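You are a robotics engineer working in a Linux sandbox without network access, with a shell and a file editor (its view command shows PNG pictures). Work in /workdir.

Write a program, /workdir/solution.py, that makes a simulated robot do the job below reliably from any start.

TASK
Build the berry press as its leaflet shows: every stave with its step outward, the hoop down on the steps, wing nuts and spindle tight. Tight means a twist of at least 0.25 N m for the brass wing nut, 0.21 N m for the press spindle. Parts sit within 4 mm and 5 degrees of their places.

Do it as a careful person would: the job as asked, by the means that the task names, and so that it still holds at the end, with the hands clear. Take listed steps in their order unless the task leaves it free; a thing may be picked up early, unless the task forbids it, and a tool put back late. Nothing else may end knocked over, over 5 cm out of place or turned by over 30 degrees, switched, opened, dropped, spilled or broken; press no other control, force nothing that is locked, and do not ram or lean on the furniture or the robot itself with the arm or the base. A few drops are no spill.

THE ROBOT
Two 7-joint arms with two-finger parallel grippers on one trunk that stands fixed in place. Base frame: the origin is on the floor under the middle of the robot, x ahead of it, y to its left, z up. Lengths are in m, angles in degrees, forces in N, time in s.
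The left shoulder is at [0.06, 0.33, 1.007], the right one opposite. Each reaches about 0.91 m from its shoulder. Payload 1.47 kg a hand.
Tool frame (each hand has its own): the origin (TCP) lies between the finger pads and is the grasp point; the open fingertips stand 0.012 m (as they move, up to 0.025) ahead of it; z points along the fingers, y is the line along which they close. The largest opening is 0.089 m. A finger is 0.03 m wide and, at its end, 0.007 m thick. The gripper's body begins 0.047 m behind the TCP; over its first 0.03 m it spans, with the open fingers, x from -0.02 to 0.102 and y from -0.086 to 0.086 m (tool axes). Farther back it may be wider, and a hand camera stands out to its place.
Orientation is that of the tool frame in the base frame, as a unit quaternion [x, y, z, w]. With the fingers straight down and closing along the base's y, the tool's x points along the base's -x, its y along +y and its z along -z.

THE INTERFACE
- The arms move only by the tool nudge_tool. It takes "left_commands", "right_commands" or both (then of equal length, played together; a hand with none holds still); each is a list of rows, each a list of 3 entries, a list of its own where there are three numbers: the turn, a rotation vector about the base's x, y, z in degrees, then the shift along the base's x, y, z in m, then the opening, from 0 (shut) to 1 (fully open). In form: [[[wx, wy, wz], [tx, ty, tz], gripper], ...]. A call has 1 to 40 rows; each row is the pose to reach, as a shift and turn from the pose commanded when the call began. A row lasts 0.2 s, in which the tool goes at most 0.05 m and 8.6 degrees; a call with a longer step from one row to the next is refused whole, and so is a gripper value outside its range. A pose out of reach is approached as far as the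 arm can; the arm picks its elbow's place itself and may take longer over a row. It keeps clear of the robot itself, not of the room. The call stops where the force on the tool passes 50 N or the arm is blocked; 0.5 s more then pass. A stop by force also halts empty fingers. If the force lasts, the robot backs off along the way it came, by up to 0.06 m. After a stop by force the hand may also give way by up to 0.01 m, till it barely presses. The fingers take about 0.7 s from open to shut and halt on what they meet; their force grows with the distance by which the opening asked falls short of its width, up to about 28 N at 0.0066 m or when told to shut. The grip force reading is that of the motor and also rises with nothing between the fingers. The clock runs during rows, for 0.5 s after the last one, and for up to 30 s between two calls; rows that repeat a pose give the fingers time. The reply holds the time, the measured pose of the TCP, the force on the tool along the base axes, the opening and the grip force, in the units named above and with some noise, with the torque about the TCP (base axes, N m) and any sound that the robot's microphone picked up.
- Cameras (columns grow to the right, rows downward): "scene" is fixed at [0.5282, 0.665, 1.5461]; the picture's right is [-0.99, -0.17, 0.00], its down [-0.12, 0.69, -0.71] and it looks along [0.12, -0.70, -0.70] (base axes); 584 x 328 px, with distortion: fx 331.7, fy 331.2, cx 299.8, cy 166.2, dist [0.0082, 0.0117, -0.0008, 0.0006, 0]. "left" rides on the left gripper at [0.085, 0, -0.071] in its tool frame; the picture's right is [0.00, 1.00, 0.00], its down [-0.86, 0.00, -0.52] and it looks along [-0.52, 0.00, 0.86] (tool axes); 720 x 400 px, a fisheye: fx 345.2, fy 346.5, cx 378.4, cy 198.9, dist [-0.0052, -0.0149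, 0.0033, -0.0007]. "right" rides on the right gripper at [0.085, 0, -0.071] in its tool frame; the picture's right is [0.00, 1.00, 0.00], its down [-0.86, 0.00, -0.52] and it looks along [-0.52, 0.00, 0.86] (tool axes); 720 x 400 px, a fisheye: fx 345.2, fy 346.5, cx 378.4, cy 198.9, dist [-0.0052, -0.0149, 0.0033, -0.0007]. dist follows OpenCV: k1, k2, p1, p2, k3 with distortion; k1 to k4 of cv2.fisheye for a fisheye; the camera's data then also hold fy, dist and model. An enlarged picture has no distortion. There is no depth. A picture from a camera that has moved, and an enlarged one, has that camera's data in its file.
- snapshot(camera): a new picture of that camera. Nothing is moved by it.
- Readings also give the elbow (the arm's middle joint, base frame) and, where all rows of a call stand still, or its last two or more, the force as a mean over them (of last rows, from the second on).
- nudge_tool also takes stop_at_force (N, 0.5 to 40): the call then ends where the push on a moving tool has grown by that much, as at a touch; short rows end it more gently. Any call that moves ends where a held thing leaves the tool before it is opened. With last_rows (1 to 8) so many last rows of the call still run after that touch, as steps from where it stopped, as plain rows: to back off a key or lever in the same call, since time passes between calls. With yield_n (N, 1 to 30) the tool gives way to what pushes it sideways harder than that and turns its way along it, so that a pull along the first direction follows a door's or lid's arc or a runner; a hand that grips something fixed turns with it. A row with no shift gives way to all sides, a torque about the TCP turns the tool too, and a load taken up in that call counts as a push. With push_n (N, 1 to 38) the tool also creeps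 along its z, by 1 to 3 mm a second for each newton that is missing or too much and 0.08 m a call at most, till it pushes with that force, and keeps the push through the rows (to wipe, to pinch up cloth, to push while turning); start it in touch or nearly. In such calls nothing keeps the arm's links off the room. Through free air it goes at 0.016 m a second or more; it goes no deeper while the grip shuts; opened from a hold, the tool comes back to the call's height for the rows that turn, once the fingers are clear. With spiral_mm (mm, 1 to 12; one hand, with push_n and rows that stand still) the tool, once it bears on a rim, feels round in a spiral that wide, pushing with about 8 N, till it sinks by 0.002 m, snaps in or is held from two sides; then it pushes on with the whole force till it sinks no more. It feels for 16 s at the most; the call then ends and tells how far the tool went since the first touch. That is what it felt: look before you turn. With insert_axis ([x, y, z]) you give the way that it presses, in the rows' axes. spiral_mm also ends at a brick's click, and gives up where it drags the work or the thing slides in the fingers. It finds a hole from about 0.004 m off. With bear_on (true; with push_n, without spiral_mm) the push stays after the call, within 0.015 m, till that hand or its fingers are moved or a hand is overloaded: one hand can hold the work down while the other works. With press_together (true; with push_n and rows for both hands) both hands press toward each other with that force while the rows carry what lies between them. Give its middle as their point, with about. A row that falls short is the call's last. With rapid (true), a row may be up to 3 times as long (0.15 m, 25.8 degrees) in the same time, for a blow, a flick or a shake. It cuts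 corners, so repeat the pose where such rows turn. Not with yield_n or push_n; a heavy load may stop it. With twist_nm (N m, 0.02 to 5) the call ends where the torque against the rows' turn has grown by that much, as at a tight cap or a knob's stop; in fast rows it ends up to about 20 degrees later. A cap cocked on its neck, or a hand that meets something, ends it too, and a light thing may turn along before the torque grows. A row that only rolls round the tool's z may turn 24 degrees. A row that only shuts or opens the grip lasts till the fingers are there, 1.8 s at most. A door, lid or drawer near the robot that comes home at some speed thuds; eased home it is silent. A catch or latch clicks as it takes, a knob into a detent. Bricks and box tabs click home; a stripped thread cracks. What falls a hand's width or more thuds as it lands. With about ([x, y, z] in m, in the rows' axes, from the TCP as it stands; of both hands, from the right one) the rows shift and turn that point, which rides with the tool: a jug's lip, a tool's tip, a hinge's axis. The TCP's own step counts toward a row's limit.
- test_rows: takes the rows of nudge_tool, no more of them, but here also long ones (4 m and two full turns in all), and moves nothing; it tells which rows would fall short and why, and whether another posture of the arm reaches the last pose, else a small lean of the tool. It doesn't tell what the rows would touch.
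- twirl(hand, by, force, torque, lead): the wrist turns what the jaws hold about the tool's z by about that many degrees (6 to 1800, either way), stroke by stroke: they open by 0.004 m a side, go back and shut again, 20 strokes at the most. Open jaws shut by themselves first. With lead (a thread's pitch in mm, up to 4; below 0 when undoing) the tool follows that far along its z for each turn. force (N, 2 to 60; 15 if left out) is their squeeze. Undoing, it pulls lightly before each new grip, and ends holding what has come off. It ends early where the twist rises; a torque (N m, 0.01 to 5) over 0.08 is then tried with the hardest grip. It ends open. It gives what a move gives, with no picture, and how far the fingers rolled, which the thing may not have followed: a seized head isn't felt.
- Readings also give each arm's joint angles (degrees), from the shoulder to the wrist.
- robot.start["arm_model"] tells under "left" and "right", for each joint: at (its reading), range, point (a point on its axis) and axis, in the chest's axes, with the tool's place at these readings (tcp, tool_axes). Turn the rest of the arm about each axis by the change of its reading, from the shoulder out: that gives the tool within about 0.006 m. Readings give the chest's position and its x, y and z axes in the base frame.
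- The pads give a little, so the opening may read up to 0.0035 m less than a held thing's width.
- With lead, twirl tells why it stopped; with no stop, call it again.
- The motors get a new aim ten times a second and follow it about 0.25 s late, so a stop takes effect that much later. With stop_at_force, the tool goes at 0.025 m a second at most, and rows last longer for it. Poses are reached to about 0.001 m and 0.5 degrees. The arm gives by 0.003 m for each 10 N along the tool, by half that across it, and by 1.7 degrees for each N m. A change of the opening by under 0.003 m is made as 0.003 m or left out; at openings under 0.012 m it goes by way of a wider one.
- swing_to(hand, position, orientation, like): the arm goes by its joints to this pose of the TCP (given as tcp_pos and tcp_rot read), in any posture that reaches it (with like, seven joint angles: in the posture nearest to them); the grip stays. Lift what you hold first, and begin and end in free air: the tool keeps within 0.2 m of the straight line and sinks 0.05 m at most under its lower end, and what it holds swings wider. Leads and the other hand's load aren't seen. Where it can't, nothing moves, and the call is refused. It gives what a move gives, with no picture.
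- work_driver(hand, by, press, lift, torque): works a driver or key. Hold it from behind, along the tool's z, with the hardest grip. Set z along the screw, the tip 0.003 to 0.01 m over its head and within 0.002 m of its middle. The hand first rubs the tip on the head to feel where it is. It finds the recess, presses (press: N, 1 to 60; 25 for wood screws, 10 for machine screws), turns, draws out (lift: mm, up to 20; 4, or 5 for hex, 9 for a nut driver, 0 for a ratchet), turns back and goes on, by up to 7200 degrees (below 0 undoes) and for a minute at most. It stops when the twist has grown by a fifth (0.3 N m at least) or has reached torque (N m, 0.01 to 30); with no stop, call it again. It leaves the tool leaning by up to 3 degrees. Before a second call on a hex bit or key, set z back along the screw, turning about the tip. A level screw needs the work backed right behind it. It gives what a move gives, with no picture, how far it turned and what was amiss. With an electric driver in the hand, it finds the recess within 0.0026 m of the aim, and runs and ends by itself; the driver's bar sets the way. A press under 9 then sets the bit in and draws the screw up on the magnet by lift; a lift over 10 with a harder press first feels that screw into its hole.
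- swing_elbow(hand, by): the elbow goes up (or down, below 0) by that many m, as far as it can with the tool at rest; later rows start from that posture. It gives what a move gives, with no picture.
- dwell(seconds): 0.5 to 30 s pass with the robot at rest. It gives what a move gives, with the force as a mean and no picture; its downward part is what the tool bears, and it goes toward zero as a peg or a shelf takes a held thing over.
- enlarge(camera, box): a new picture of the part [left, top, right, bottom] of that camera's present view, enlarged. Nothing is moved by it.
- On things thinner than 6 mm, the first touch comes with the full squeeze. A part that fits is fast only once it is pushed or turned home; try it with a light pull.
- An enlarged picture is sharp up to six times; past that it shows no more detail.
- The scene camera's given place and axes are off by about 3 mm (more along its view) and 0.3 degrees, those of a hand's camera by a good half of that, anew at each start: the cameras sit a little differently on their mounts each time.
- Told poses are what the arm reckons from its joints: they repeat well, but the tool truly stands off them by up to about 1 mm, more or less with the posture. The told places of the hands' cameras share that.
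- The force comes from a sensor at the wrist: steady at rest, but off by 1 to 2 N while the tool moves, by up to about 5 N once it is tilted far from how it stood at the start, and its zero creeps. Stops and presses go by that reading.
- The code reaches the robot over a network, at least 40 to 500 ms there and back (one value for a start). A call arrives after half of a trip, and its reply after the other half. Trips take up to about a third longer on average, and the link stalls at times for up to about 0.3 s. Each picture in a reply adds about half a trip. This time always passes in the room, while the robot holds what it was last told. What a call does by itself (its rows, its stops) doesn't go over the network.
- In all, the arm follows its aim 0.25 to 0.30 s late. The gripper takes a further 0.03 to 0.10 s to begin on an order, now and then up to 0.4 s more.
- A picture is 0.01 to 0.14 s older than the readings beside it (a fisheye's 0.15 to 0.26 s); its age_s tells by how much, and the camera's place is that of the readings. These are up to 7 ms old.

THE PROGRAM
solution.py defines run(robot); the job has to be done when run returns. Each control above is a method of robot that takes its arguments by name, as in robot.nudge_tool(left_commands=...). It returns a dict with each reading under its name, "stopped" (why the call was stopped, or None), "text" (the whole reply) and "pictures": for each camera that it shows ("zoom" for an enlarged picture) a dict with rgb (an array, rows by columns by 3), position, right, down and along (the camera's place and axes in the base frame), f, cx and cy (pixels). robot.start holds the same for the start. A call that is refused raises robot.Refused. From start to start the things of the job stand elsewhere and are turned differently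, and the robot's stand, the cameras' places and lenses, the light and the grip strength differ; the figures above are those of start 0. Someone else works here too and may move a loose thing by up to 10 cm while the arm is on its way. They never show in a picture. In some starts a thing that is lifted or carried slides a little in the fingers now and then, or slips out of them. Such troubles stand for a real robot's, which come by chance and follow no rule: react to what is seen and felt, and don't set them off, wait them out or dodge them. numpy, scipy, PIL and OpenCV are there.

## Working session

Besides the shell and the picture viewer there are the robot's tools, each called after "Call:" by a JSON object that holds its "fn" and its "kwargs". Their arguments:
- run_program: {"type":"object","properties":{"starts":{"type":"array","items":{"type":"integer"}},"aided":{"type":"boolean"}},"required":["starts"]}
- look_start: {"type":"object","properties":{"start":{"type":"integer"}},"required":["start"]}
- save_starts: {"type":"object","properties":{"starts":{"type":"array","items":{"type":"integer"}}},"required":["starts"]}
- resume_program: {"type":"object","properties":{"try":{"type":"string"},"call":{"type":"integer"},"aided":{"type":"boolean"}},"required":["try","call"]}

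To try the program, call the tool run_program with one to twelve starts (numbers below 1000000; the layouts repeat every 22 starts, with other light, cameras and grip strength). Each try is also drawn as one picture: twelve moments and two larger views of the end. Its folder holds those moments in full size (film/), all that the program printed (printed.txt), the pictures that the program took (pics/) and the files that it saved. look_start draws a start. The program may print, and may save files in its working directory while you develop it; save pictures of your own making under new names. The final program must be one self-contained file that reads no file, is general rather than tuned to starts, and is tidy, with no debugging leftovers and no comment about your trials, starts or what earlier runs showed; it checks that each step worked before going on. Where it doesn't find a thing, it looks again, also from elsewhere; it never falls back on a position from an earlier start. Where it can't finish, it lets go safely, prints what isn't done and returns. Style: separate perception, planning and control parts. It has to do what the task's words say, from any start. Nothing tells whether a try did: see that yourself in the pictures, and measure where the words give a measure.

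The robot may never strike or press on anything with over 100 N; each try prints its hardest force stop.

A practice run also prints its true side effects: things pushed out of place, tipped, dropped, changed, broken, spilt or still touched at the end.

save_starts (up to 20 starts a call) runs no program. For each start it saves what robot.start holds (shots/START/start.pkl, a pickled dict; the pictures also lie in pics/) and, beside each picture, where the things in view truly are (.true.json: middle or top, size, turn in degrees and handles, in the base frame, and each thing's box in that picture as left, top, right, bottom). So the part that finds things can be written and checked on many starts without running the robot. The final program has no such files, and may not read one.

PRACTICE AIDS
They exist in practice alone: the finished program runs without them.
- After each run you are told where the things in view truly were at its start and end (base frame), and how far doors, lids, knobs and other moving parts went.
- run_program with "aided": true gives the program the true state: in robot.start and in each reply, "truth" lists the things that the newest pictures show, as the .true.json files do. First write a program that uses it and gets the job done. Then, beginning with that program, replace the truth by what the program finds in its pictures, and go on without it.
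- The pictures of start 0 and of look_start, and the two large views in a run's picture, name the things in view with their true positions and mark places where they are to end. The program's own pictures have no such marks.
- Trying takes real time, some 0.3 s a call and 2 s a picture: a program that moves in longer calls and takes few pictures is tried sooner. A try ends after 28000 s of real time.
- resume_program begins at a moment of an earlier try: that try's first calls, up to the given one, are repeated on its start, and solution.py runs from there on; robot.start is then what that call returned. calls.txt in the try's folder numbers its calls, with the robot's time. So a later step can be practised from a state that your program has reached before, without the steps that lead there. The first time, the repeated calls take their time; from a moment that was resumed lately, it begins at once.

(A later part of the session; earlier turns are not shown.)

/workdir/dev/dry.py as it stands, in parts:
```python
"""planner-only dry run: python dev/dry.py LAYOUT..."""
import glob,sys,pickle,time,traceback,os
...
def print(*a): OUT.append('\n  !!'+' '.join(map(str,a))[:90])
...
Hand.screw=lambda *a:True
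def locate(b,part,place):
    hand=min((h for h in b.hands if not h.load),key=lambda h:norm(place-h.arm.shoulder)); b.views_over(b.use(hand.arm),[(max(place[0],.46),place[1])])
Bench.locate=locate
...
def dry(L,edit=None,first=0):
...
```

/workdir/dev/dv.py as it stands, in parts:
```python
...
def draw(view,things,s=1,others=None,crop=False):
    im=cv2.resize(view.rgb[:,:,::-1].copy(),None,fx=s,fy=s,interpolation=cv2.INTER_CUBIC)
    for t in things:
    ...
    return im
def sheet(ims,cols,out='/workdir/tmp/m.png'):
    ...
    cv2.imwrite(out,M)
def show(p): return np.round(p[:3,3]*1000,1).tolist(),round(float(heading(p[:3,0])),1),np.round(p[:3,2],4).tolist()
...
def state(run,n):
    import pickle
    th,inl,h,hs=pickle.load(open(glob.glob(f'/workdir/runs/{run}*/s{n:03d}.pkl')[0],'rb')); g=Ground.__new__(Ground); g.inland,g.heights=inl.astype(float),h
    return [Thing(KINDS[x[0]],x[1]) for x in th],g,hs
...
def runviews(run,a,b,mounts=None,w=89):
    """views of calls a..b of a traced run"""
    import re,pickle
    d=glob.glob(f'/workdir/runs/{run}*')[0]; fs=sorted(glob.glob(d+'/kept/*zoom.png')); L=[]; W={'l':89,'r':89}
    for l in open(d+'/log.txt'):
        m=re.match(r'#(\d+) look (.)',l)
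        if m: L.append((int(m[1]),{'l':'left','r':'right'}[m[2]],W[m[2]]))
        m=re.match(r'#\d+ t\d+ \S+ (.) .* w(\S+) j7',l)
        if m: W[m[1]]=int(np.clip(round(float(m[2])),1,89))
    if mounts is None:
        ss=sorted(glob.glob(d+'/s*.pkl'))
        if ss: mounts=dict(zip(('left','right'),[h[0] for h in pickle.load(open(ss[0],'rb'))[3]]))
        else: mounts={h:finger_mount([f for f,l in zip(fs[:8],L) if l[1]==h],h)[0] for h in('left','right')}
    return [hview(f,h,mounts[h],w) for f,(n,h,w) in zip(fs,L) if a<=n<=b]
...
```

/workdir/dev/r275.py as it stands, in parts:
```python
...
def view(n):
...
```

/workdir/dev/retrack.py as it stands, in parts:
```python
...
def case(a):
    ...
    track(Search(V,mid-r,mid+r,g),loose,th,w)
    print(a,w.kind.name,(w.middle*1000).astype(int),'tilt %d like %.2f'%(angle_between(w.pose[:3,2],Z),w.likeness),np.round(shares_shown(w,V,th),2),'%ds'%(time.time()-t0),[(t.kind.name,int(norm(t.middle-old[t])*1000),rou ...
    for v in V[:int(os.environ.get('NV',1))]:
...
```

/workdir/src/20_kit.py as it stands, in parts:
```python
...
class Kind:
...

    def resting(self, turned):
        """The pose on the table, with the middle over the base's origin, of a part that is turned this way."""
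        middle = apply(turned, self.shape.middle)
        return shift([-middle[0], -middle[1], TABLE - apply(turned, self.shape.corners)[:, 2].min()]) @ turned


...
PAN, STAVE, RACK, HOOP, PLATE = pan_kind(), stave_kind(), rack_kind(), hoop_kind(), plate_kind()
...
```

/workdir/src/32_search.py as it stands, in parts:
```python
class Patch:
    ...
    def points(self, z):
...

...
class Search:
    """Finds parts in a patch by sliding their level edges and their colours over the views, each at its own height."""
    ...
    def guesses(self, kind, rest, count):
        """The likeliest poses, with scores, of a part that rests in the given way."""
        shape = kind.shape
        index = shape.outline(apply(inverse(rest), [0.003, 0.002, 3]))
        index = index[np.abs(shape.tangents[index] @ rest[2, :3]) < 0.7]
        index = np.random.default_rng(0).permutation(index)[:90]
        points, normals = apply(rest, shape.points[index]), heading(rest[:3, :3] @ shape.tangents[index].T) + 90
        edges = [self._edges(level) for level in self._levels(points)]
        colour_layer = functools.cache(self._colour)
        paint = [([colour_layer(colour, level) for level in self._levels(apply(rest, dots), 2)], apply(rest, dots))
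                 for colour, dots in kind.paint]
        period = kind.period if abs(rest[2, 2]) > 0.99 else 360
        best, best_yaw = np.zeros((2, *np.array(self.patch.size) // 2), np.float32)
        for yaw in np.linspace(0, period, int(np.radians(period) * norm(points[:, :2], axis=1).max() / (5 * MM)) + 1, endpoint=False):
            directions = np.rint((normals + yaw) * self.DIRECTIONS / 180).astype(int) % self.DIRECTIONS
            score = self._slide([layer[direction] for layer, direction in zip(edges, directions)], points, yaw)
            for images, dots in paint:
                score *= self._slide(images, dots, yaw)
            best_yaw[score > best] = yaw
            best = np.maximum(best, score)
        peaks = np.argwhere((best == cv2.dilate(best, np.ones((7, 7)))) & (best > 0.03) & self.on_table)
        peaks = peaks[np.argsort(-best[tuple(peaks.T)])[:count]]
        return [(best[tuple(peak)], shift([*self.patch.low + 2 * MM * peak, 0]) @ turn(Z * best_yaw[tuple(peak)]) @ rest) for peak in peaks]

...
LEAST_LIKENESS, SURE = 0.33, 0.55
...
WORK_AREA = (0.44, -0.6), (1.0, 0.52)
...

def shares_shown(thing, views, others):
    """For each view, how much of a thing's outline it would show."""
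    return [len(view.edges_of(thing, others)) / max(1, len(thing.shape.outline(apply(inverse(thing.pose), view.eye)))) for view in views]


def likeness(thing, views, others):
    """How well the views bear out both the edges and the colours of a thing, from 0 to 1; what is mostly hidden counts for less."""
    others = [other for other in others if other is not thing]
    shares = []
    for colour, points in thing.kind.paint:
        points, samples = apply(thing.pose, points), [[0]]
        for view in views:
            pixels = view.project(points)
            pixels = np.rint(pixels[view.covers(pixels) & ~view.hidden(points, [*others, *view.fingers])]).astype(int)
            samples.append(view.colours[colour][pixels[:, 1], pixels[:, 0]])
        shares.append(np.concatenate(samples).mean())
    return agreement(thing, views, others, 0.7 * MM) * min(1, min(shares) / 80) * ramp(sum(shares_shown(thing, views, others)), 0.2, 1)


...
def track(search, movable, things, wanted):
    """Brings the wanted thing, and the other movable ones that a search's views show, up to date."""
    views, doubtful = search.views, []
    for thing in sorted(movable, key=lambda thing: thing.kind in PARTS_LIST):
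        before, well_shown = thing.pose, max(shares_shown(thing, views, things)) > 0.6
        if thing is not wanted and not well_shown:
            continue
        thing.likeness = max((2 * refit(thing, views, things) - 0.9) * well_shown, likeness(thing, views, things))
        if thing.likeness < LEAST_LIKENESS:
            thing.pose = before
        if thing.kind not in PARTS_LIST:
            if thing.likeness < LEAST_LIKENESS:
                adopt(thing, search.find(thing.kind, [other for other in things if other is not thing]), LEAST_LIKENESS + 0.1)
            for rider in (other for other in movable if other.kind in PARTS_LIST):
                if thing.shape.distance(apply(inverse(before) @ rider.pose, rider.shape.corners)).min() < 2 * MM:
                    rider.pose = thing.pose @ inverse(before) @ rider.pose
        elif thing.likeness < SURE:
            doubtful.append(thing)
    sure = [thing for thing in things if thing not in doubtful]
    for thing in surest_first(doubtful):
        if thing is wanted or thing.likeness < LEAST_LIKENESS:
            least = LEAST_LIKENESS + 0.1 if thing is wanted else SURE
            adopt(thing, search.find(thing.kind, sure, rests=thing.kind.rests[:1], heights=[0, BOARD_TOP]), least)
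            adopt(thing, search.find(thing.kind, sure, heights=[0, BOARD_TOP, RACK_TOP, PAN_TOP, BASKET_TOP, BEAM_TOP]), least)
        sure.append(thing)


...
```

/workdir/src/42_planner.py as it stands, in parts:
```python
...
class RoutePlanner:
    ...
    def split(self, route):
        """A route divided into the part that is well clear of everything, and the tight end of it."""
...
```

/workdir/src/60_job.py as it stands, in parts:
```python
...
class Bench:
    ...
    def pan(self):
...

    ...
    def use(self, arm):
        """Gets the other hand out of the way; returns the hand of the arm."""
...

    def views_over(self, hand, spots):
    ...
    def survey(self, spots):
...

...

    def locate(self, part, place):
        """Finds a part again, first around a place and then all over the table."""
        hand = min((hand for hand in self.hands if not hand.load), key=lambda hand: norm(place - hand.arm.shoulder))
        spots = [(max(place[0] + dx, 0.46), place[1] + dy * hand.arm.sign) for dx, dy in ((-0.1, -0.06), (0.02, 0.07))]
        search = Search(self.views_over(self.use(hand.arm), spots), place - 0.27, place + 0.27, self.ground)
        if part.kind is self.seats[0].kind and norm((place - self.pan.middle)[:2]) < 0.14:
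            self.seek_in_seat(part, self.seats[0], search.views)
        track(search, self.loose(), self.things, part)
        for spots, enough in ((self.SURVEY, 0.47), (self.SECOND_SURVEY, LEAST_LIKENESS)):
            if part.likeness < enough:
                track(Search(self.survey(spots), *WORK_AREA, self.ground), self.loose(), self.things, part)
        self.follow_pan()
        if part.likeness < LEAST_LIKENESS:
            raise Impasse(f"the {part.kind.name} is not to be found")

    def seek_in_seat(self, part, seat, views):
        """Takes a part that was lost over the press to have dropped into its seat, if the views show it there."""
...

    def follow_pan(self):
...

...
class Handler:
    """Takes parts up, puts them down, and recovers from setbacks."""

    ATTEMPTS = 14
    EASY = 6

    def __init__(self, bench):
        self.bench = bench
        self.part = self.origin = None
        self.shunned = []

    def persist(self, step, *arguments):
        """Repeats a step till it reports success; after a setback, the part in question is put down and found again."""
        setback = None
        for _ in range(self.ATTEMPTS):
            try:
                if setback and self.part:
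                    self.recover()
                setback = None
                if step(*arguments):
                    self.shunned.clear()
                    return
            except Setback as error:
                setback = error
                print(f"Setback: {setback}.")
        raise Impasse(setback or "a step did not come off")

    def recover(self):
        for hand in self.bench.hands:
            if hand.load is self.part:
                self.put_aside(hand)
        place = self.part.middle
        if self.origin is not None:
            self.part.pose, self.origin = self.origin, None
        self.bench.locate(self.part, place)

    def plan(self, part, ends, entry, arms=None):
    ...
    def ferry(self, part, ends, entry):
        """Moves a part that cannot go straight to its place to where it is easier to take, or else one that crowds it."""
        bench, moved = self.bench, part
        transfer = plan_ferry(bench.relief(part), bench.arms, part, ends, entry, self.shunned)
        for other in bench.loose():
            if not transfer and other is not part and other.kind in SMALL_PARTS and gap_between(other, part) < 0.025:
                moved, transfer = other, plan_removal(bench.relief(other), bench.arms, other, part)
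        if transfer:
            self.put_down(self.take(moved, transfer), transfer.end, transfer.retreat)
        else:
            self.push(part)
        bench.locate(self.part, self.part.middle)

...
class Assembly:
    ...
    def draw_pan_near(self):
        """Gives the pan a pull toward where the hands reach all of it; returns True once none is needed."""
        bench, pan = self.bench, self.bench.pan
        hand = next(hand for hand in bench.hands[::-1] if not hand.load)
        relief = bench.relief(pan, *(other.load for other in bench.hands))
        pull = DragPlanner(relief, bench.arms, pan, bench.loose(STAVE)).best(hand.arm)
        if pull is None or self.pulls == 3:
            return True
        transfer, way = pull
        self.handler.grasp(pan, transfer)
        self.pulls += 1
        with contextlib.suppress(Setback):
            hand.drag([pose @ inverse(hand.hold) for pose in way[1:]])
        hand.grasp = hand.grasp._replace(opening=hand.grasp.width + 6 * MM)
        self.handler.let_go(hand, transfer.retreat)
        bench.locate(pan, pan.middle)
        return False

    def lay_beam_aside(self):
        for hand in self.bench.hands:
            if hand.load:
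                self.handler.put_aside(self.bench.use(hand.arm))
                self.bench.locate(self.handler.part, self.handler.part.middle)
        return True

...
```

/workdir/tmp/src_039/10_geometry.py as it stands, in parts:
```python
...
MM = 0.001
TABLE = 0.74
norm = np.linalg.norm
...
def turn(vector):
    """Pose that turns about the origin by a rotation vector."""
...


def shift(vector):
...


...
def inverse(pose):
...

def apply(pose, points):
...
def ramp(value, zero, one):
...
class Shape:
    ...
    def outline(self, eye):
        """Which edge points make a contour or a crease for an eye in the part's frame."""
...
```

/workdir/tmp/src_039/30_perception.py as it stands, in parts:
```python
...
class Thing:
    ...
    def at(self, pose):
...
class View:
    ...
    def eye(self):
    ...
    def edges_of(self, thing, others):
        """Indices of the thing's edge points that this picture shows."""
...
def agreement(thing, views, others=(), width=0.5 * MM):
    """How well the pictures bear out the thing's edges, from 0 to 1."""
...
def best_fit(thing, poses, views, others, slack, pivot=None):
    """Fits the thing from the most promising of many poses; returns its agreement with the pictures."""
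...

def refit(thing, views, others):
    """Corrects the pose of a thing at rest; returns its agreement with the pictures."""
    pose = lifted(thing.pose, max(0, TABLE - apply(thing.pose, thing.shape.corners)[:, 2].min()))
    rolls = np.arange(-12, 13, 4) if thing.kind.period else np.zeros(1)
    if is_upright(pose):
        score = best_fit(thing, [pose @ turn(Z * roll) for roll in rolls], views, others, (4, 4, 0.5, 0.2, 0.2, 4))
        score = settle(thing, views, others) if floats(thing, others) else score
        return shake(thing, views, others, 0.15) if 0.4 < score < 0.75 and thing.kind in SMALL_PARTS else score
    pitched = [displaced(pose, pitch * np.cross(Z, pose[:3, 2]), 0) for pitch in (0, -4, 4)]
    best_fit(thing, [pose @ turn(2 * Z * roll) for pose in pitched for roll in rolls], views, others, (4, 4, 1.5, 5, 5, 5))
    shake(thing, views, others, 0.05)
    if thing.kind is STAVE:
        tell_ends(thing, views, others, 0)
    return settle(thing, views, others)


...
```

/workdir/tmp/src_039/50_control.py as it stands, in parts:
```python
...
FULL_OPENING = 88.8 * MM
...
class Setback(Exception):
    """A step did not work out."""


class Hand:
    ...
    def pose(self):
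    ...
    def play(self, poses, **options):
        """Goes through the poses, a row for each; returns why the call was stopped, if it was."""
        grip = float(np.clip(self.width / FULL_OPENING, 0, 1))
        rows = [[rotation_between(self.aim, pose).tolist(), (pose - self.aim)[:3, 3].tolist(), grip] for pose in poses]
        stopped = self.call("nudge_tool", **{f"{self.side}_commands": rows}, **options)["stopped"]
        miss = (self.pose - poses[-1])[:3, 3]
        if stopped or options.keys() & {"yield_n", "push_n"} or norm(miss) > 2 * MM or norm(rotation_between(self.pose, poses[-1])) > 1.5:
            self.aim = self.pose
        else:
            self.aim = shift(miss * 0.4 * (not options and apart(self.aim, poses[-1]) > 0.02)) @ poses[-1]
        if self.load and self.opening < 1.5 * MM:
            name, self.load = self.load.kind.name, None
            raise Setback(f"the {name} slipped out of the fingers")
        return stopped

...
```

View /workdir/tmp/m.png

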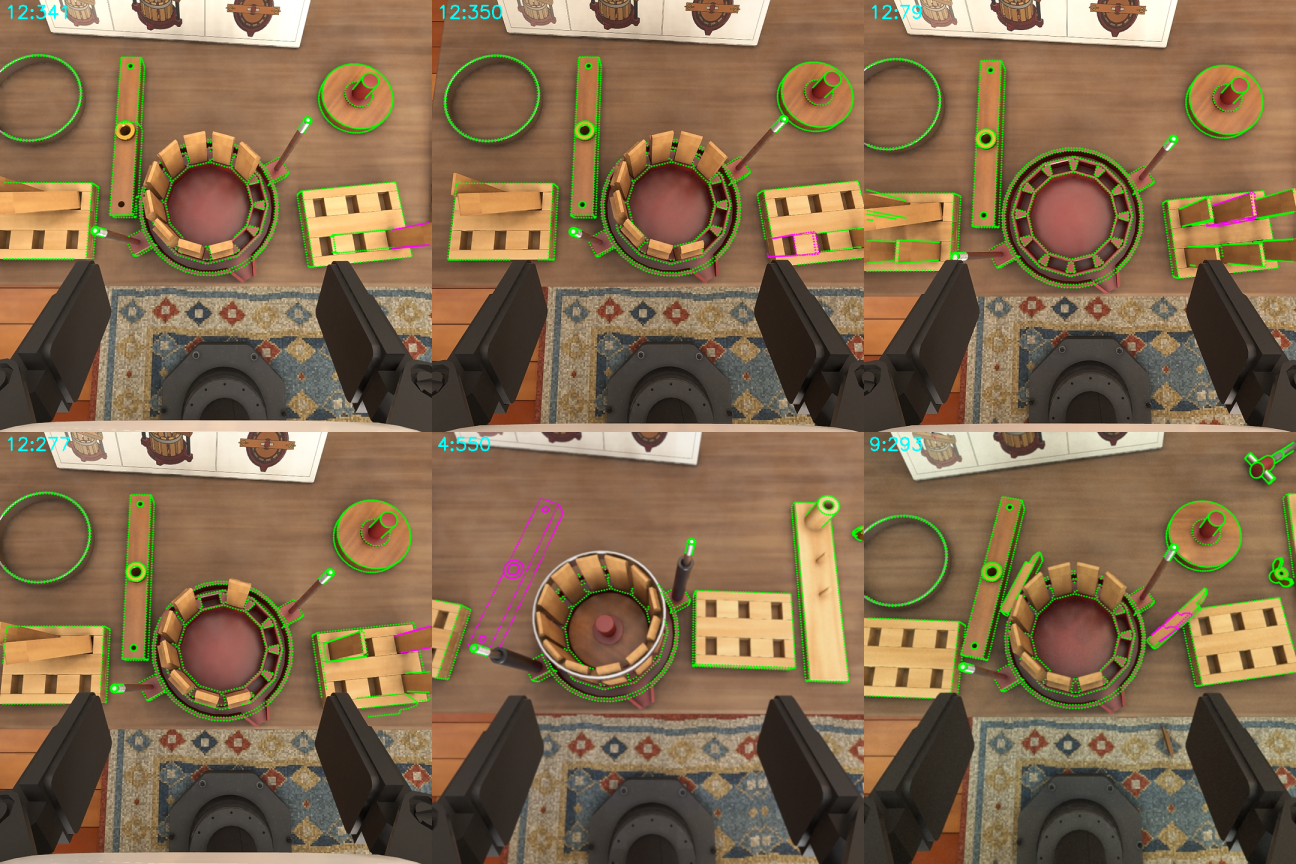

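```bash
cd /workdir && sed -i "s/glob.glob(f'\/workdir\/runs\/{run}\*')\[0\]/sorted(glob.glob(f'\/workdir\/runs\/{run}*'))[0]/; s/glob.glob(f'\/workdir\/runs\/{run}\*\/s{n:03d}.pkl')\[0\]/sorted(glob.glob(f'\/workdir\/runs\/{run}*\/s{n:03d}.pkl'))[0]/" dev/dv.py; grep -l "TRACK pan \*.*like 0.59" runs/0[34]*/log.txt; python - <<'E'
p='src/30_perception.py'; s=open(p).read()
s=s.replace("""        score = best_fit(thing, [pose @ turn(Z * roll) for roll in rolls], views, others, (4, 4, 0.5, 0.2, 0.2, 4))
""","""        slack = (4, 4, 0.5, 0.2, 0.2, 4)
        score = best_fit(thing, [pose @ turn(Z * roll) for roll in rolls], views, others, slack)
        if thing.kind is PAN:
            score = best_fit(thing, [thing.pose @ turn(Z * 30 * pockets) for pockets in range(12)], views, others, slack)
""")
open(p,'w').write(s)
p='src/50_control.py'; s=open(p).read()
s=s.replace('''    """A step did not work out."""
''','''    """A step did not work out. `places` are where a load that was lost on its way may have fallen."""

    def __init__(self, reason, places=()):
        super().__init__(reason)
        self.places = places
''')
s=s.replace("""        grip = float(np.clip(self.width / FULL_OPENING, 0, 1))
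""","""        start, grip = self.pose, float(np.clip(self.width / FULL_OPENING, 0, 1))
""")
s=s.replace("""raise Setback(f"the {name} slipped out of the fingers")""","""raise Setback(f"the {name} slipped out of the fingers", [start[:3, 3], self.pose[:3, 3]])""")
open(p,'w').write(s)
p='src/60_job.py'; s=open(p).read()
a=s.index('    def locate(self, part, place):'); b=s.index('        self.follow_pan()\n        if part.likeness < LEAST_LIKENESS:')
s=s[:a]+'''    def views_around(self, place):
        hand = min((hand for hand in self.hands if not hand.load), key=lambda hand: norm(place - hand.arm.shoulder))
        spots = [(max(place[0] + dx, 0.46), place[1] + dy * hand.arm.sign) for dx, dy in ((-0.1, -0.06), (0.02, 0.07))]
        return self.views_over(self.use(hand.arm), spots)

    def locate(self, part, places, enough=0.47):
        """Finds a part again: around some places and then, unless what shows there is like it enough, all over the table."""
        places = np.array(places[:1] if norm((places[-1] - places[0])[:2]) < 0.06 else places)
        views = [view for place in places for view in self.views_around(place)]
        if part.kind is self.seats[0].kind and norm((places[-1] - self.pan.middle)[:2]) < 0.16:
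            self.seek_in_seat(part, self.seats[0], views[-2:])
        track(Search(views, places.min(0) - 0.27, places.max(0) + 0.27, self.ground), self.loose(), self.things, part)
        for spots, least in ((self.SURVEY, enough), (self.SECOND_SURVEY, LEAST_LIKENESS)):
            if part.likeness < least:
                views += self.survey(spots)
                track(Search(views, *WORK_AREA, self.ground), self.loose(), self.things, part)
'''+s[b:]
s=s.replace("""        setback = None
        for _ in range(self.ATTEMPTS):
            try:
                if setback and self.part:
                    self.recover()
""","""        setback = None
        for attempt in range(self.ATTEMPTS):
            try:
                if setback and self.part:
                    self.recover(setback, thorough=attempt % 3 == 2)
""")
s=s.replace("""    def recover(self):
""","""    def recover(self, setback, thorough):
""")
s=s.replace("""        place = self.part.middle
        if self.origin is not None:
            self.part.pose, self.origin = self.origin, None
        self.bench.locate(self.part, place)
""","""        places = setback.places or [self.part.middle]
        if self.origin is not None:
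            self.part.pose, self.origin = self.origin, None
        self.bench.locate(self.part, places, 0.75 if thorough else SURE)
""")
s=s.replace("bench.locate(self.part, self.part.middle)","bench.locate(self.part, [self.part.middle])").replace("bench.locate(pan, pan.middle)","bench.locate(pan, [pan.middle])").replace("locate(self.handler.part, self.handler.part.middle)","locate(self.handler.part, [self.handler.part.middle])")
s=s.replace("ATTEMPTS = 14","ATTEMPTS = 18")
open(p,'w').write(s)
p='dev/dry.py'; s=open(p).read()
s=s.replace("def locate(b,part,place):\n","def locate(b,part,places,e=0):\n    place=places[0]\n"); open(p,'w').write(s)
E
export OMP_NUM_THREADS=1; (OUT=n python dev/retrack.py 1:456 4:407 9:587 12:637 16:422 19:362 9:602 9:610 9:619 > tmp/a.txt 2>&1) & cat > tmp/t.py <<'E'
exec(open('/workdir/dev/retrack.py').read().split("if __name__")[0])
th,g,hs=state('043_start16',47); V=runviews('043_start16',44,47); pan=th[0]; pan.pose=shift([.6,-.085,.74])@turn(Z*-45.5); print(refit(pan,V,th),show(pan.pose))
w,V,loose,th,g=case('4:550'); V=runviews('043_start4',551,591); print(len(V))
t=w.at(shift([.746,.408,.75])); V=[v for v in V if shares_shown(t,[v],th)[0]>.7]; print(len(V))
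sheet([cv2.resize(draw(v,[x for x in loose if x is not w],others=th),None,fx=.5,fy=.5,interpolation=cv2.INTER_AREA) for v in V[:3]],3)
E
python tmp/t.py; wait; cut -c1-170 tmp/a.txt
```

```text
runs/033_start206/log.txt
0.8790402496356421 ([598.7, -83.0, 739.4], -25.7, [0.0029, 0.0008, 1.0])
19
7
1:456 tube [ 542 -108  872] tilt 32 like 0.68 [0.99 0.06] 11s []
4:407 tube [535 122 790] tilt 5 like 0.63 [0.73 0.73] 8s [('pan', 19, 0.72)]
9:587 tube [ 581 -151  766] tilt 85 like 0.56 [0.96 0.  ] 9s []
12:637 tube [568 -88 769] tilt 94 like 0.58 [0.96 0.11] 8s [('pan', 20, 0.86)]
16:422 tube [ 580 -128  816] tilt 94 like 0.45 [0.54 0.42] 13s []
19:362 tube [ 603 -169  870] tilt 85 like 0.69 [1. 0.] 3s []
9:602 tube [502   3 772] tilt 90 like 0.45 [0.99 0.9 ] 12s []
9:610 tube [ 577 -146  778] tilt 94 like 0.50 [0.96 0.51] 12s []
9:619 tube [529  59 793] tilt 179 like 0.66 [0.74 0.8 ] 3s [('pan', 19, 0.79)]
```

View /workdir/tmp/m.png

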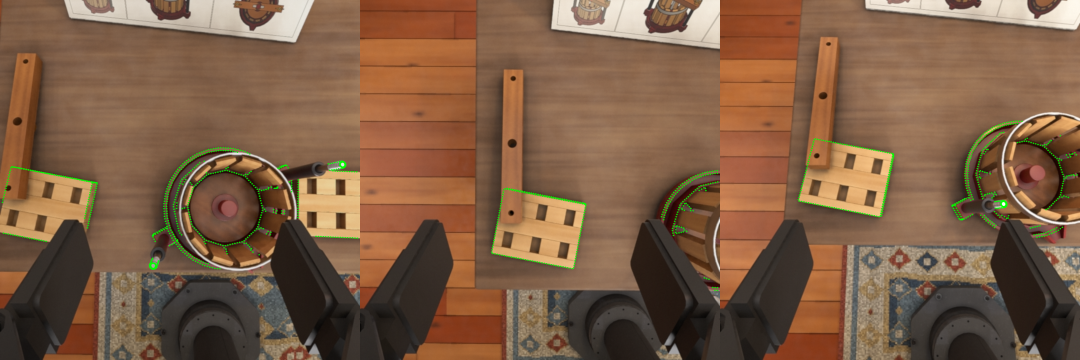

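```bash
cd /workdir && python - <<'E'
p='src/30_perception.py'; s=open(p).read()
s=s.replace("""        if thing.kind is PAN:
            score = best_fit(thing, [thing.pose @ turn(Z * 30 * pockets) for pockets in range(12)], views, others, slack)
""","""        score = count_pockets(thing, views, others, slack) if thing.kind is PAN else score
""")
s=s.replace('''def refit(thing, views, others):''','''def count_pockets(pan, views, others, slack):
    """Turns the pan on by whole pockets if its lugs and rods then fit clearly better; returns its agreement."""
    score, turned = agreement(pan, views, others), pan.at(pan.pose)
    poses = [pan.pose @ turn(Z * 30 * pockets) for pockets in (-2, -1, 1, 2)]
    if best_fit(turned, poses, views, [other for other in others if other is not pan], slack) > score + 0.06:
        pan.pose = turned.pose
    return agreement(pan, views, others)


def refit(thing, views, others):''')
open(p,'w').write(s)
p='src/20_kit.py'; s=open(p).read()
s=s.replace('''    def resting(self, turned):''','''    def paint_at(self, pose):
        """The paint as it shows from above: a wooden part that lies on its back hides its fittings."""
        hidden = pose[2, 2] < -0.5 and any(colour == "wood" for colour, _ in self.paint)
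        return [("wood" if hidden else colour, points) for colour, points in self.paint]

    def resting(self, turned):''')
open(p,'w').write(s)
p='src/32_search.py'; s=open(p).read()
s=s.replace("for colour, dots in kind.paint]","for colour, dots in kind.paint_at(rest)]")
s=s.replace("    for colour, points in thing.kind.paint:\n","    for colour, points in thing.kind.paint_at(thing.pose):\n")
a=s.index('def shares_shown('); b=s.index('def likeness(')
s=s[:a]+'''def share_shown(thing, view, others, discount=0.0):
    """How much of a thing's outline a view would show; what it would show against the other things is discounted."""
    rays = apply(thing.pose, thing.shape.points[view.edges_of(thing, others)]) - view.eye
    backed = view.hidden(view.eye + rays * (TABLE - view.eye[2]) / rays[:, 2:], others).sum() if discount else 0
    return (len(rays) - discount * backed) / max(1, len(thing.shape.outline(apply(inverse(thing.pose), view.eye))))


'''+s[b:]
s=s.replace("""    return agreement(thing, views, others, 0.7 * MM) * min(1, min(shares) / 80) * ramp(sum(shares_shown(thing, views, others)), 0.2, 1)
""","""    shown = sum(share_shown(thing, view, others, 0.5) for view in views)
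    return agreement(thing, views, others, 0.7 * MM) * min(1, min(shares) / 80) * ramp(shown, 0.2, 1)
""")
s=s.replace("max(shares_shown(thing, views, things)) > 0.6","any(share_shown(thing, view, things) > 0.6 for view in views)")
open(p,'w').write(s)
E
sed -i 's/np.round(shares_shown(w,V,th),2)/np.round([share_shown(w,v,[t for t in th if t is not w],.5) for v in V],2)/' dev/retrack.py; cut -c1-260 dev/allfind.py
export OMP_NUM_THREADS=1; (OUT=n python dev/retrack.py 1:456 4:407 9:587 12:637 16:422 19:362 9:602 9:610 9:619 > tmp/a.txt 2>&1) & cat > tmp/t.py <<'E'
exec(open('/workdir/dev/retrack.py').read().split("if __name__")[0])
th,g,hs=state('043_start16',47); V=runviews('043_start16',44,47); pan=th[0]; pan.pose=shift([.6,-.085,.74])@turn(Z*-45.5); print(refit(pan,V,th),show(pan.pose))
w,V,loose,th,g=case('4:550'); V=runviews('043_start4',551,591)[:10]; t0=time.time(); track(Search(V,*WORK_AREA,g),loose,th,w); print(w.middle,w.pose[:3,2],w.likeness,time.time()-t0)
E
python tmp/t.py;  python dev/retrack.py 12:341 12:350 12:79 12:277 9:293; wait; cut -c1-170 tmp/a.txt
```

```text
exec(open('dev/dv.py').read())
import pickle,resource
runs=sorted(d.split('/')[-1] for p in (sys.argv[2] if len(sys.argv)>2 else '019,020,021').split(',') for d in glob.glob(f'runs/{p}*'))
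for r in runs[int(sys.argv[1])::2]:
    try: vs=runviews(r,0,20)
    except Exception as e: print(r,'skip',e); continue
    if len(vs)<8: print(r,'only',len(vs)); continue
    t0=time.process_time()
    th=find_kit(vs); g=Ground(vs,th); L=int(r.split("start")[1])%22
    pickle.dump(([(t.kind.name,t.pose) for t in th],g.inland,g.heights),open(f'tmp/W_{L:02d}.pkl','wb'))
    print(r,'L%d'%L,{k.name:v for k,v in missing_from(th).items()} or '','yaw%d'%heading(th[0].pose[:3,0]),' '.join('%s%.2f%s'%(t.kind.name[:2],t.likeness,'/%d'%angle_between(t.pose[:3,2],Z) if t.pose[2,2]<.99 else '') for t in th if t.kind is not STAVE),'st %
0.8790402496356421 ([598.7, -83.0, 739.4], -25.7, [0.0029, 0.0008, 1.0])
[0.74604503 0.40815402 0.76215118] [-0.11351819  0.04384733 -0.9925679 ] 0.9296638485350721 42.00931525230408
12:341 stave [625 131 862] tilt 90 like 0.69 [0.61 0.43] 26s []
12:350 stave [582 125 912] tilt 4 like 0.56 [0.64 0.41] 10s []
12:79 stave [591 -85 815] tilt 26 like 0.56 [0.54 0.4 ] 13s [('stave', 125, 0.57)]
12:277 stave [633 136 867] tilt 90 like 0.61 [0.63 0.55] 9s []
9:293 stave [ 641 -219  798] tilt 90 like 0.49 [0.72 0.5 ] 21s []
1:456 tube [ 679 -362  802] tilt 0 like -0.00 [0. 0.] 11s []
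4:407 tube [ 667 -253  800] tilt 0 like -0.00 [0. 0.] 12s []
9:587 tube [ 685 -364  800] tilt 0 like -0.00 [0. 0.] 13s []
12:637 tube [584 127 880] tilt 133 like 0.53 [0.58 0.49] 12s []
16:422 tube [ 662 -403  801] tilt 0 like -0.00 [0. 0.] 11s []
19:362 tube [498 -55 810] tilt 152 like 0.49 [0.76 0.27] 10s []
9:602 tube [502   3 772] tilt 90 like 0.45 [0.77 0.64] 13s []
9:610 tube [590  88 862] tilt 43 like 0.58 [0.57 0.5 ] 8s []
9:619 tube [589  85 859] tilt 47 like 0.56 [0.55 0.48] 14s []
```

```bash
cd /workdir && ls && wc -l src/* && cat build.sh && ls dev tmp | head -100
```

```text
build.sh
dev
log.txt
mont.py
pics
runs
shots
solution.py
src
start0
tmp
   260 src/10_geometry.py
   196 src/20_kit.py
   355 src/30_perception.py
   316 src/32_search.py
   110 src/40_arm.py
   391 src/42_planner.py
   216 src/50_control.py
   539 src/60_job.py
  2383 total
#!/bin/bash
# usage: build.sh [extra files appended]
cd /workdir; cat src/[1-9]*.py "$@" > solution.py; python -c "import ast;ast.parse(open('/workdir/solution.py').read())"; wc -l solution.py
dev:
allfind.py
base0.py
cases.py
det.py
drawdrop.py
drops.py
dry.py
dry_aside.py
dv.py
ed.py
keep.sh
kit_parametric.py
last.py
lg.sh
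meas.py
mischief.py
nutgrips.py
one.py
only_drag.py
only_survey.py
ov.py
plan.py
r275.py
r275b.py
r323.py
retrack.py
state.py
stats.py
sum.py
t1.py
t2.py
t3.py
t4.py
t_survey.py
tail.py
trace.py

tmp:
S_03.pkl
S_08.pkl
S_13.pkl
S_18.pkl
W_00.pkl
W_01.pkl
W_02.pkl
W_03.pkl
W_04.pkl
W_05.pkl
W_06.pkl
W_07.pkl
W_08.pkl
W_09.pkl
W_10.pkl
W_11.pkl
W_12.pkl
W_13.pkl
W_14.pkl
W_15.pkl
W_16.pkl
W_17.pkl
W_18.pkl
W_19.pkl
W_20.pkl
W_21.pkl
a.py
a.txt
af0.txt
af1.txt
b.py
b.txt
before_wrap.py
best_held.pkl
best_refit.pkl
c1.py
cal.py
col.py
col0.pkl
col1.pkl
col2.py
d86.py
d_009_start22.png
d_009_start23.png
d_009_start24.png
d_009_start25.png
d_009_start26.png
d_009_start27.png
d_009_start28.png
d_009_start30.png
d_009_start32.png
d_010_start29.png
d_010_start33.png
d_011_start31.png
d_011_start34.png
d_011_start38.png
det.py
det0.pkl
det1.pkl
e1.py
e10.py
```

```bash
cd /workdir && diff -r tmp/src_039 src | head -400
```

```text
diff -r tmp/src_039/20_kit.py src/20_kit.py
26a27,31
>     def paint_at(self, pose):
>         """The paint as it shows from above: a wooden part that lies on its back hides its fittings."""
>         hidden = pose[2, 2] < -0.5 and any(colour == "wood" for colour, _ in self.paint)
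>         return [("wood" if hidden else colour, points) for colour, points in self.paint]
> 
76c81
<                 [(Z * 34, Y, 24, 0), (Z * 46, Y, 24, 0.8)])
---
>                 [(Z * 34, Y, 24, 0), (Z * 46, Y, 24, 0.8)], frail=[([0, 45, 7], Z, 14, 8)])
97,98c102,103
<     grips = [(Z * 13, Y, 32, 0), (Z * 14, Z, 28, 2), ([40, 0, 13], Y, 32, 8), (Z * 18.5, Y, 32, 8)]
<     return Kind("beam", shape, paint, 180, [(90, 0), (177, 90)], grips)
---
>     grips = [(Z * 13, Y, 32, 0), ([40, 0, 13], Y, 32, 8), (Z * 18.5, Y, 32, 8)]
>     return Kind("beam", shape, paint, 180, [(90, 0), (177, 90)], grips, frail=[(Z * 14, Z, 28, 2), (Z * 5, Y, 32, 8)])
diff -r tmp/src_039/30_perception.py src/30_perception.py
248a249,257
> def count_pockets(pan, views, others, slack):
>     """Turns the pan on by whole pockets if its lugs and rods then fit clearly better; returns its agreement."""
>     score, turned = agreement(pan, views, others), pan.at(pan.pose)
>     poses = [pan.pose @ turn(Z * 30 * pockets) for pockets in (-2, -1, 1, 2)]
>     if best_fit(turned, poses, views, [other for other in others if other is not pan], slack) > score + 0.06:
>         pan.pose = turned.pose
>     return agreement(pan, views, others)
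> 
> 
254c263,265
<         score = best_fit(thing, [pose @ turn(Z * roll) for roll in rolls], views, others, (4, 4, 0.5, 0.2, 0.2, 4))
---
>         slack = (4, 4, 0.5, 0.2, 0.2, 4)
>         score = best_fit(thing, [pose @ turn(Z * roll) for roll in rolls], views, others, slack)
>         score = count_pockets(thing, views, others, slack) if thing.kind is PAN else score
diff -r tmp/src_039/32_search.py src/32_search.py
85c85
<                  for colour, dots in kind.paint]
---
>                  for colour, dots in kind.paint_at(rest)]
150,151c150,158
<     """Whether a thing would be neither inside the others nor up in the air."""
<     return not overlaps(thing, others) and not floats(thing, others, 11 * MM)
---
>     """Whether a thing would be neither inside the table or the others nor up in the air."""
>     return sunk(thing, []) < 8 * MM and not overlaps(thing, others) and not floats(thing, others, 11 * MM)
> 
> 
> def share_shown(thing, view, others, discount=0.0):
>     """How much of a thing's outline a view would show; what it would show against the other things is discounted."""
>     rays = apply(thing.pose, thing.shape.points[view.edges_of(thing, others)]) - view.eye
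>     backed = view.hidden(view.eye + rays * (TABLE - view.eye[2]) / rays[:, 2:], others).sum() if discount else 0
>     return (len(rays) - discount * backed) / max(1, len(thing.shape.outline(apply(inverse(thing.pose), view.eye))))
155c162
<     """How well the views bear out both the edges and the colours of a thing, from 0 to 1."""
---
>     """How well the views bear out both the edges and the colours of a thing, from 0 to 1; what is mostly hidden counts for less."""
158c165
<     for colour, points in thing.kind.paint:
---
>     for colour, points in thing.kind.paint_at(thing.pose):
165c172,173
<     return agreement(thing, views, others, 0.7 * MM) * min(1, min(shares) / 80)
---
>     shown = sum(share_shown(thing, view, others, 0.5) for view in views)
>     return agreement(thing, views, others, 0.7 * MM) * min(1, min(shares) / 80) * ramp(shown, 0.2, 1)
275,279d282
< def well_shown(thing, views, others):
<     """Whether one of the views would show most of a thing."""
<     return any(len(view.edges_of(thing, others)) > 0.6 * len(thing.shape.outline(apply(inverse(thing.pose), view.eye))) for view in views)
< 
< 
284c287,288
<         if thing is not wanted and not well_shown(thing, views, things):
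---
>         before, well_shown = thing.pose, any(share_shown(thing, view, things) > 0.6 for view in views)
>         if thing is not wanted and not well_shown:
286,287c290
<         before = thing.pose
<         thing.likeness = max(2 * refit(thing, views, things) - 0.9, likeness(thing, views, things))
---
>         thing.likeness = max((2 * refit(thing, views, things) - 0.9) * well_shown, likeness(thing, views, things))
diff -r tmp/src_039/42_planner.py src/42_planner.py
69a70
>     FIRM_BANK, FRAIL_BANK = 26.7, 51.5
111a113
>         bank = self.FIRM_BANK if any(grip is firm for firm in self.kind.firm_grips) else self.FRAIL_BANK
115,116c117,118
<                       if -pose[2, :3] @ basis[:3, 2] > np.cos(np.radians(limit)) and abs(pose[2, :3] @ line) < 0.45]
<                      for poses, limit in ((starts, self.STEEPEST_PICK), (ends, self.STEEPEST_PUT))]
---
>                       if -pose[2, :3] @ basis[:3, 2] > np.cos(np.radians(tilt)) and abs(pose[2, :3] @ line) < np.sin(np.radians(bank))]
>                      for poses, tilt in ((starts, self.STEEPEST_PICK), (ends, self.STEEPEST_PUT))]
299,302c301,305
<     """The ways in which a part can safely be left on the table, the handiest first. Nuts and beams right themselves from a slant."""
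<     slanted = [NUT.resting(turn(X * pitch)) for pitch in (0, 25, 90, 128)]
<     return {TUBE: kind.rests[::-1], SPINDLE: kind.rests[1:2], NUT: slanted,
<             BEAM: [*BEAM.rests, BEAM.resting(turn(X * 22))]}.get(kind, kind.rests)
---
>     """The ways in which a part can safely be left on the table, the handiest first. From a slant, it tips toward upright."""
>     pitches = {NUT: (0, 25, 90, 128), BEAM: (0, 40, 90, 130, 180), PLATE: (0, 45, 60, 140)}.get(kind)
>     if pitches:
>         return [kind.resting(turn(X * pitch)) for pitch in pitches]
>     return {TUBE: kind.rests[::-1], SPINDLE: kind.rests[1:2]}.get(kind, kind.rests)
353,354c356,377
< def plan_push(relief, arm, part):
<     """The tool poses between which shut fingers push a part that cannot be grasped to a handier spot; or None."""
---
> def plan_stroke(relief, arm, part, push, attitude):
>     """The tool poses between which shut fingers in an attitude give a part a push; None if they have no room for that."""
>     own, corners, ahead = hand_points(MM, MM), apply(part.pose, part.shape.corners), unit(push)
>     tool = shift(part.middle) @ attitude @ shift(-Z * fingertip(0))
>     tool = lifted(tool, TABLE - apply(tool, own)[:, 2].min())
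>     points, top = apply(tool, own), corners[:, 2].max()
>     behind = ahead * ((corners @ ahead).min() - (points[points[:, 2] < top] @ ahead).max())
>     steps, rise = np.linspace(behind - 8 * MM * ahead, behind + push, 20), 0
>     for step in steps:
>         rise = max(rise, relief.rise(points + step, 3) + MM)
>         if TABLE + rise > top - 7 * MM:
>             return None
>     start, end = (shift(step + Z * rise) @ tool for step in steps[[0, -1]])
>     return (start, end) if all(arm.posture(lifted(pose, height)) for pose in (start, end) for height in (0.045, 0)) else None
> 
> 
> def plan_push(relief, arms, part, shunned):
>     """An arm and the tool poses between which it pushes a part to a handier spot, away from the shunned poses; or None."""
>     def drawback(arm, push):
>         return (unhandiness(relief, arm, foot + push) + 20 * max(0, relief.rise(skin + push, 12))
>                 + 0.2 * sum(ramp(norm((foot + push - pose[:3, 3])[:2]), 0.06, 0.02) for pose in shunned))
> 
358,369c381,388
<     for push in sorted(pushes, key=lambda push: unhandiness(relief, arm, foot + push) + 20 * max(0, relief.rise(skin + push, 12))):
<         if (relief.ground.from_edge(skin + push) < 0.02
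<                 or any(relief.rise(skin + step, 1) > touching for step in np.linspace(0, 1.2 * push, 20))):
<             continue
<         behind = unit(push) * (((skin - foot) @ unit(push)).min() - 0.016)
<         for side in (1, -1):
<             start = frame(foot + behind + Z * (fingertip(0) + 2 * HOVER), side * push, -Z)
<             start = lifted(arm.leaned_into_reach(start, fingertip(0), 50), -2 * HOVER)
<             steps = [shift(step) @ start for step in np.linspace(0, push + 0.009 * unit(push), 20)]
<             rise = max(relief.rise(apply(step, hand_points(MM, MM)), 3) for step in steps) + MM
<             if TABLE + rise < skin[:, 2].max() - 7 * MM and arm.posture(steps[0]) and arm.posture(lifted(steps[-1], 2 * HOVER)):
<                 return lifted(steps[0], rise), lifted(steps[-1], rise)
---
>     pushes = [(drawback(arm, push), arm, push) for push in pushes if relief.ground.from_edge(skin + push) >= 0.02
>               and all(relief.rise(skin + step, 1) <= touching for step in np.linspace(0, 1.2 * push, 20)) for arm in arms]
>     leans = [Z * 0, *(bearing(angle) * lean for angle in range(0, 360, 45) for lean in (12, 24, 36, 48))]
>     stances = [(norm(lean) / 600 + cost, lean, yaw) for lean in leans for yaw, cost in ((90, 0), (-90, 0), (0, 0.03), (180, 0.03))]
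>     for (_, arm, push), (_, lean, yaw) in sorted(itertools.product(pushes, stances), key=lambda pair: pair[0][0] + pair[1][0]):
>         stroke = plan_stroke(relief, arm, part, push, turn(lean) @ tool_pose(Z * 0, heading(push) + yaw))
>         if stroke:
>             return arm, *stroke
diff -r tmp/src_039/50_control.py src/50_control.py
10c10,14
<     """A step did not work out."""
---
>     """A step did not work out. `places` are where a load that was lost on its way may have fallen."""
> 
>     def __init__(self, reason, places=()):
>         super().__init__(reason)
>         self.places = places
71c75
<         grip = float(np.clip(self.width / FULL_OPENING, 0, 1))
---
>         start, grip = self.pose, float(np.clip(self.width / FULL_OPENING, 0, 1))
81c85
<             raise Setback(f"the {name} slipped out of the fingers")
---
>             raise Setback(f"the {name} slipped out of the fingers", [start[:3, 3], self.pose[:3, 3]])
diff -r tmp/src_039/60_job.py src/60_job.py
119,120c119
<     def locate(self, part, place):
<         """Finds a part again, first around a place and then all over the table."""
---
>     def views_around(self, place):
123,129c122,134
<         search = Search(self.views_over(self.use(hand.arm), spots), place - 0.27, place + 0.27, self.ground)
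<         if part.kind is self.seats[0].kind and norm((place - self.pan.middle)[:2]) < 0.14:
<             self.seek_in_seat(part, self.seats[0], search.views)
<         track(search, self.loose(), self.things, part)
<         for spots, enough in ((self.SURVEY, 0.47), (self.SECOND_SURVEY, LEAST_LIKENESS)):
<             if part.likeness < enough:
<                 track(Search(self.survey(spots), *WORK_AREA, self.ground), self.loose(), self.things, part)
---
>         return self.views_over(self.use(hand.arm), spots)
> 
>     def locate(self, part, places, enough=0.47):
>         """Finds a part again: around some places and then, unless what shows there is like it enough, all over the table."""
>         places = np.array(places[:1] if norm((places[-1] - places[0])[:2]) < 0.06 else places)
>         views = [view for place in places for view in self.views_around(place)]
>         if part.kind is self.seats[0].kind and norm((places[-1] - self.pan.middle)[:2]) < 0.16:
>             self.seek_in_seat(part, self.seats[0], views[-2:])
>         track(Search(views, places.min(0) - 0.27, places.max(0) + 0.27, self.ground), self.loose(), self.things, part)
>         for spots, least in ((self.SURVEY, enough), (self.SECOND_SURVEY, LEAST_LIKENESS)):
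>             if part.likeness < least:
>                 views += self.survey(spots)
>                 track(Search(views, *WORK_AREA, self.ground), self.loose(), self.things, part)
182c187
<     ATTEMPTS = 14
---
>     ATTEMPTS = 18
193c198
<         for _ in range(self.ATTEMPTS):
---
>         for attempt in range(self.ATTEMPTS):
196c201
<                     self.recover()
---
>                     self.recover(setback, thorough=attempt % 3 == 2)
206c211
<     def recover(self):
---
>     def recover(self, setback, thorough):
210c215
<         place = self.part.middle
---
>         places = setback.places or [self.part.middle]
213c218
<         self.bench.locate(self.part, place)
---
>         self.bench.locate(self.part, places, 0.75 if thorough else SURE)
327c332
<         bench.locate(self.part, self.part.middle)
---
>         bench.locate(self.part, [self.part.middle])
332,334c337,338
<         arm = min(self.bench.arms, key=lambda arm: norm(part.middle - arm.shoulder))
<         poses = plan_push(self.bench.relief(part), arm, part)
<         if poses is None:
---
>         plan = plan_push(self.bench.relief(part), self.bench.arms, part, self.shunned)
>         if plan is None:
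336c340,341
<         hand, (start, end) = self.bench.use(arm), poses
---
>         arm, start, end = plan
>         hand = self.bench.use(arm)
338a344
>         self.shunned.append(shift(part.middle))
401c407
<         bench.locate(pan, pan.middle)
---
>         bench.locate(pan, [pan.middle])
408c414
<                 self.bench.locate(self.handler.part, self.handler.part.middle)
---
>                 self.bench.locate(self.handler.part, [self.handler.part.middle])
```

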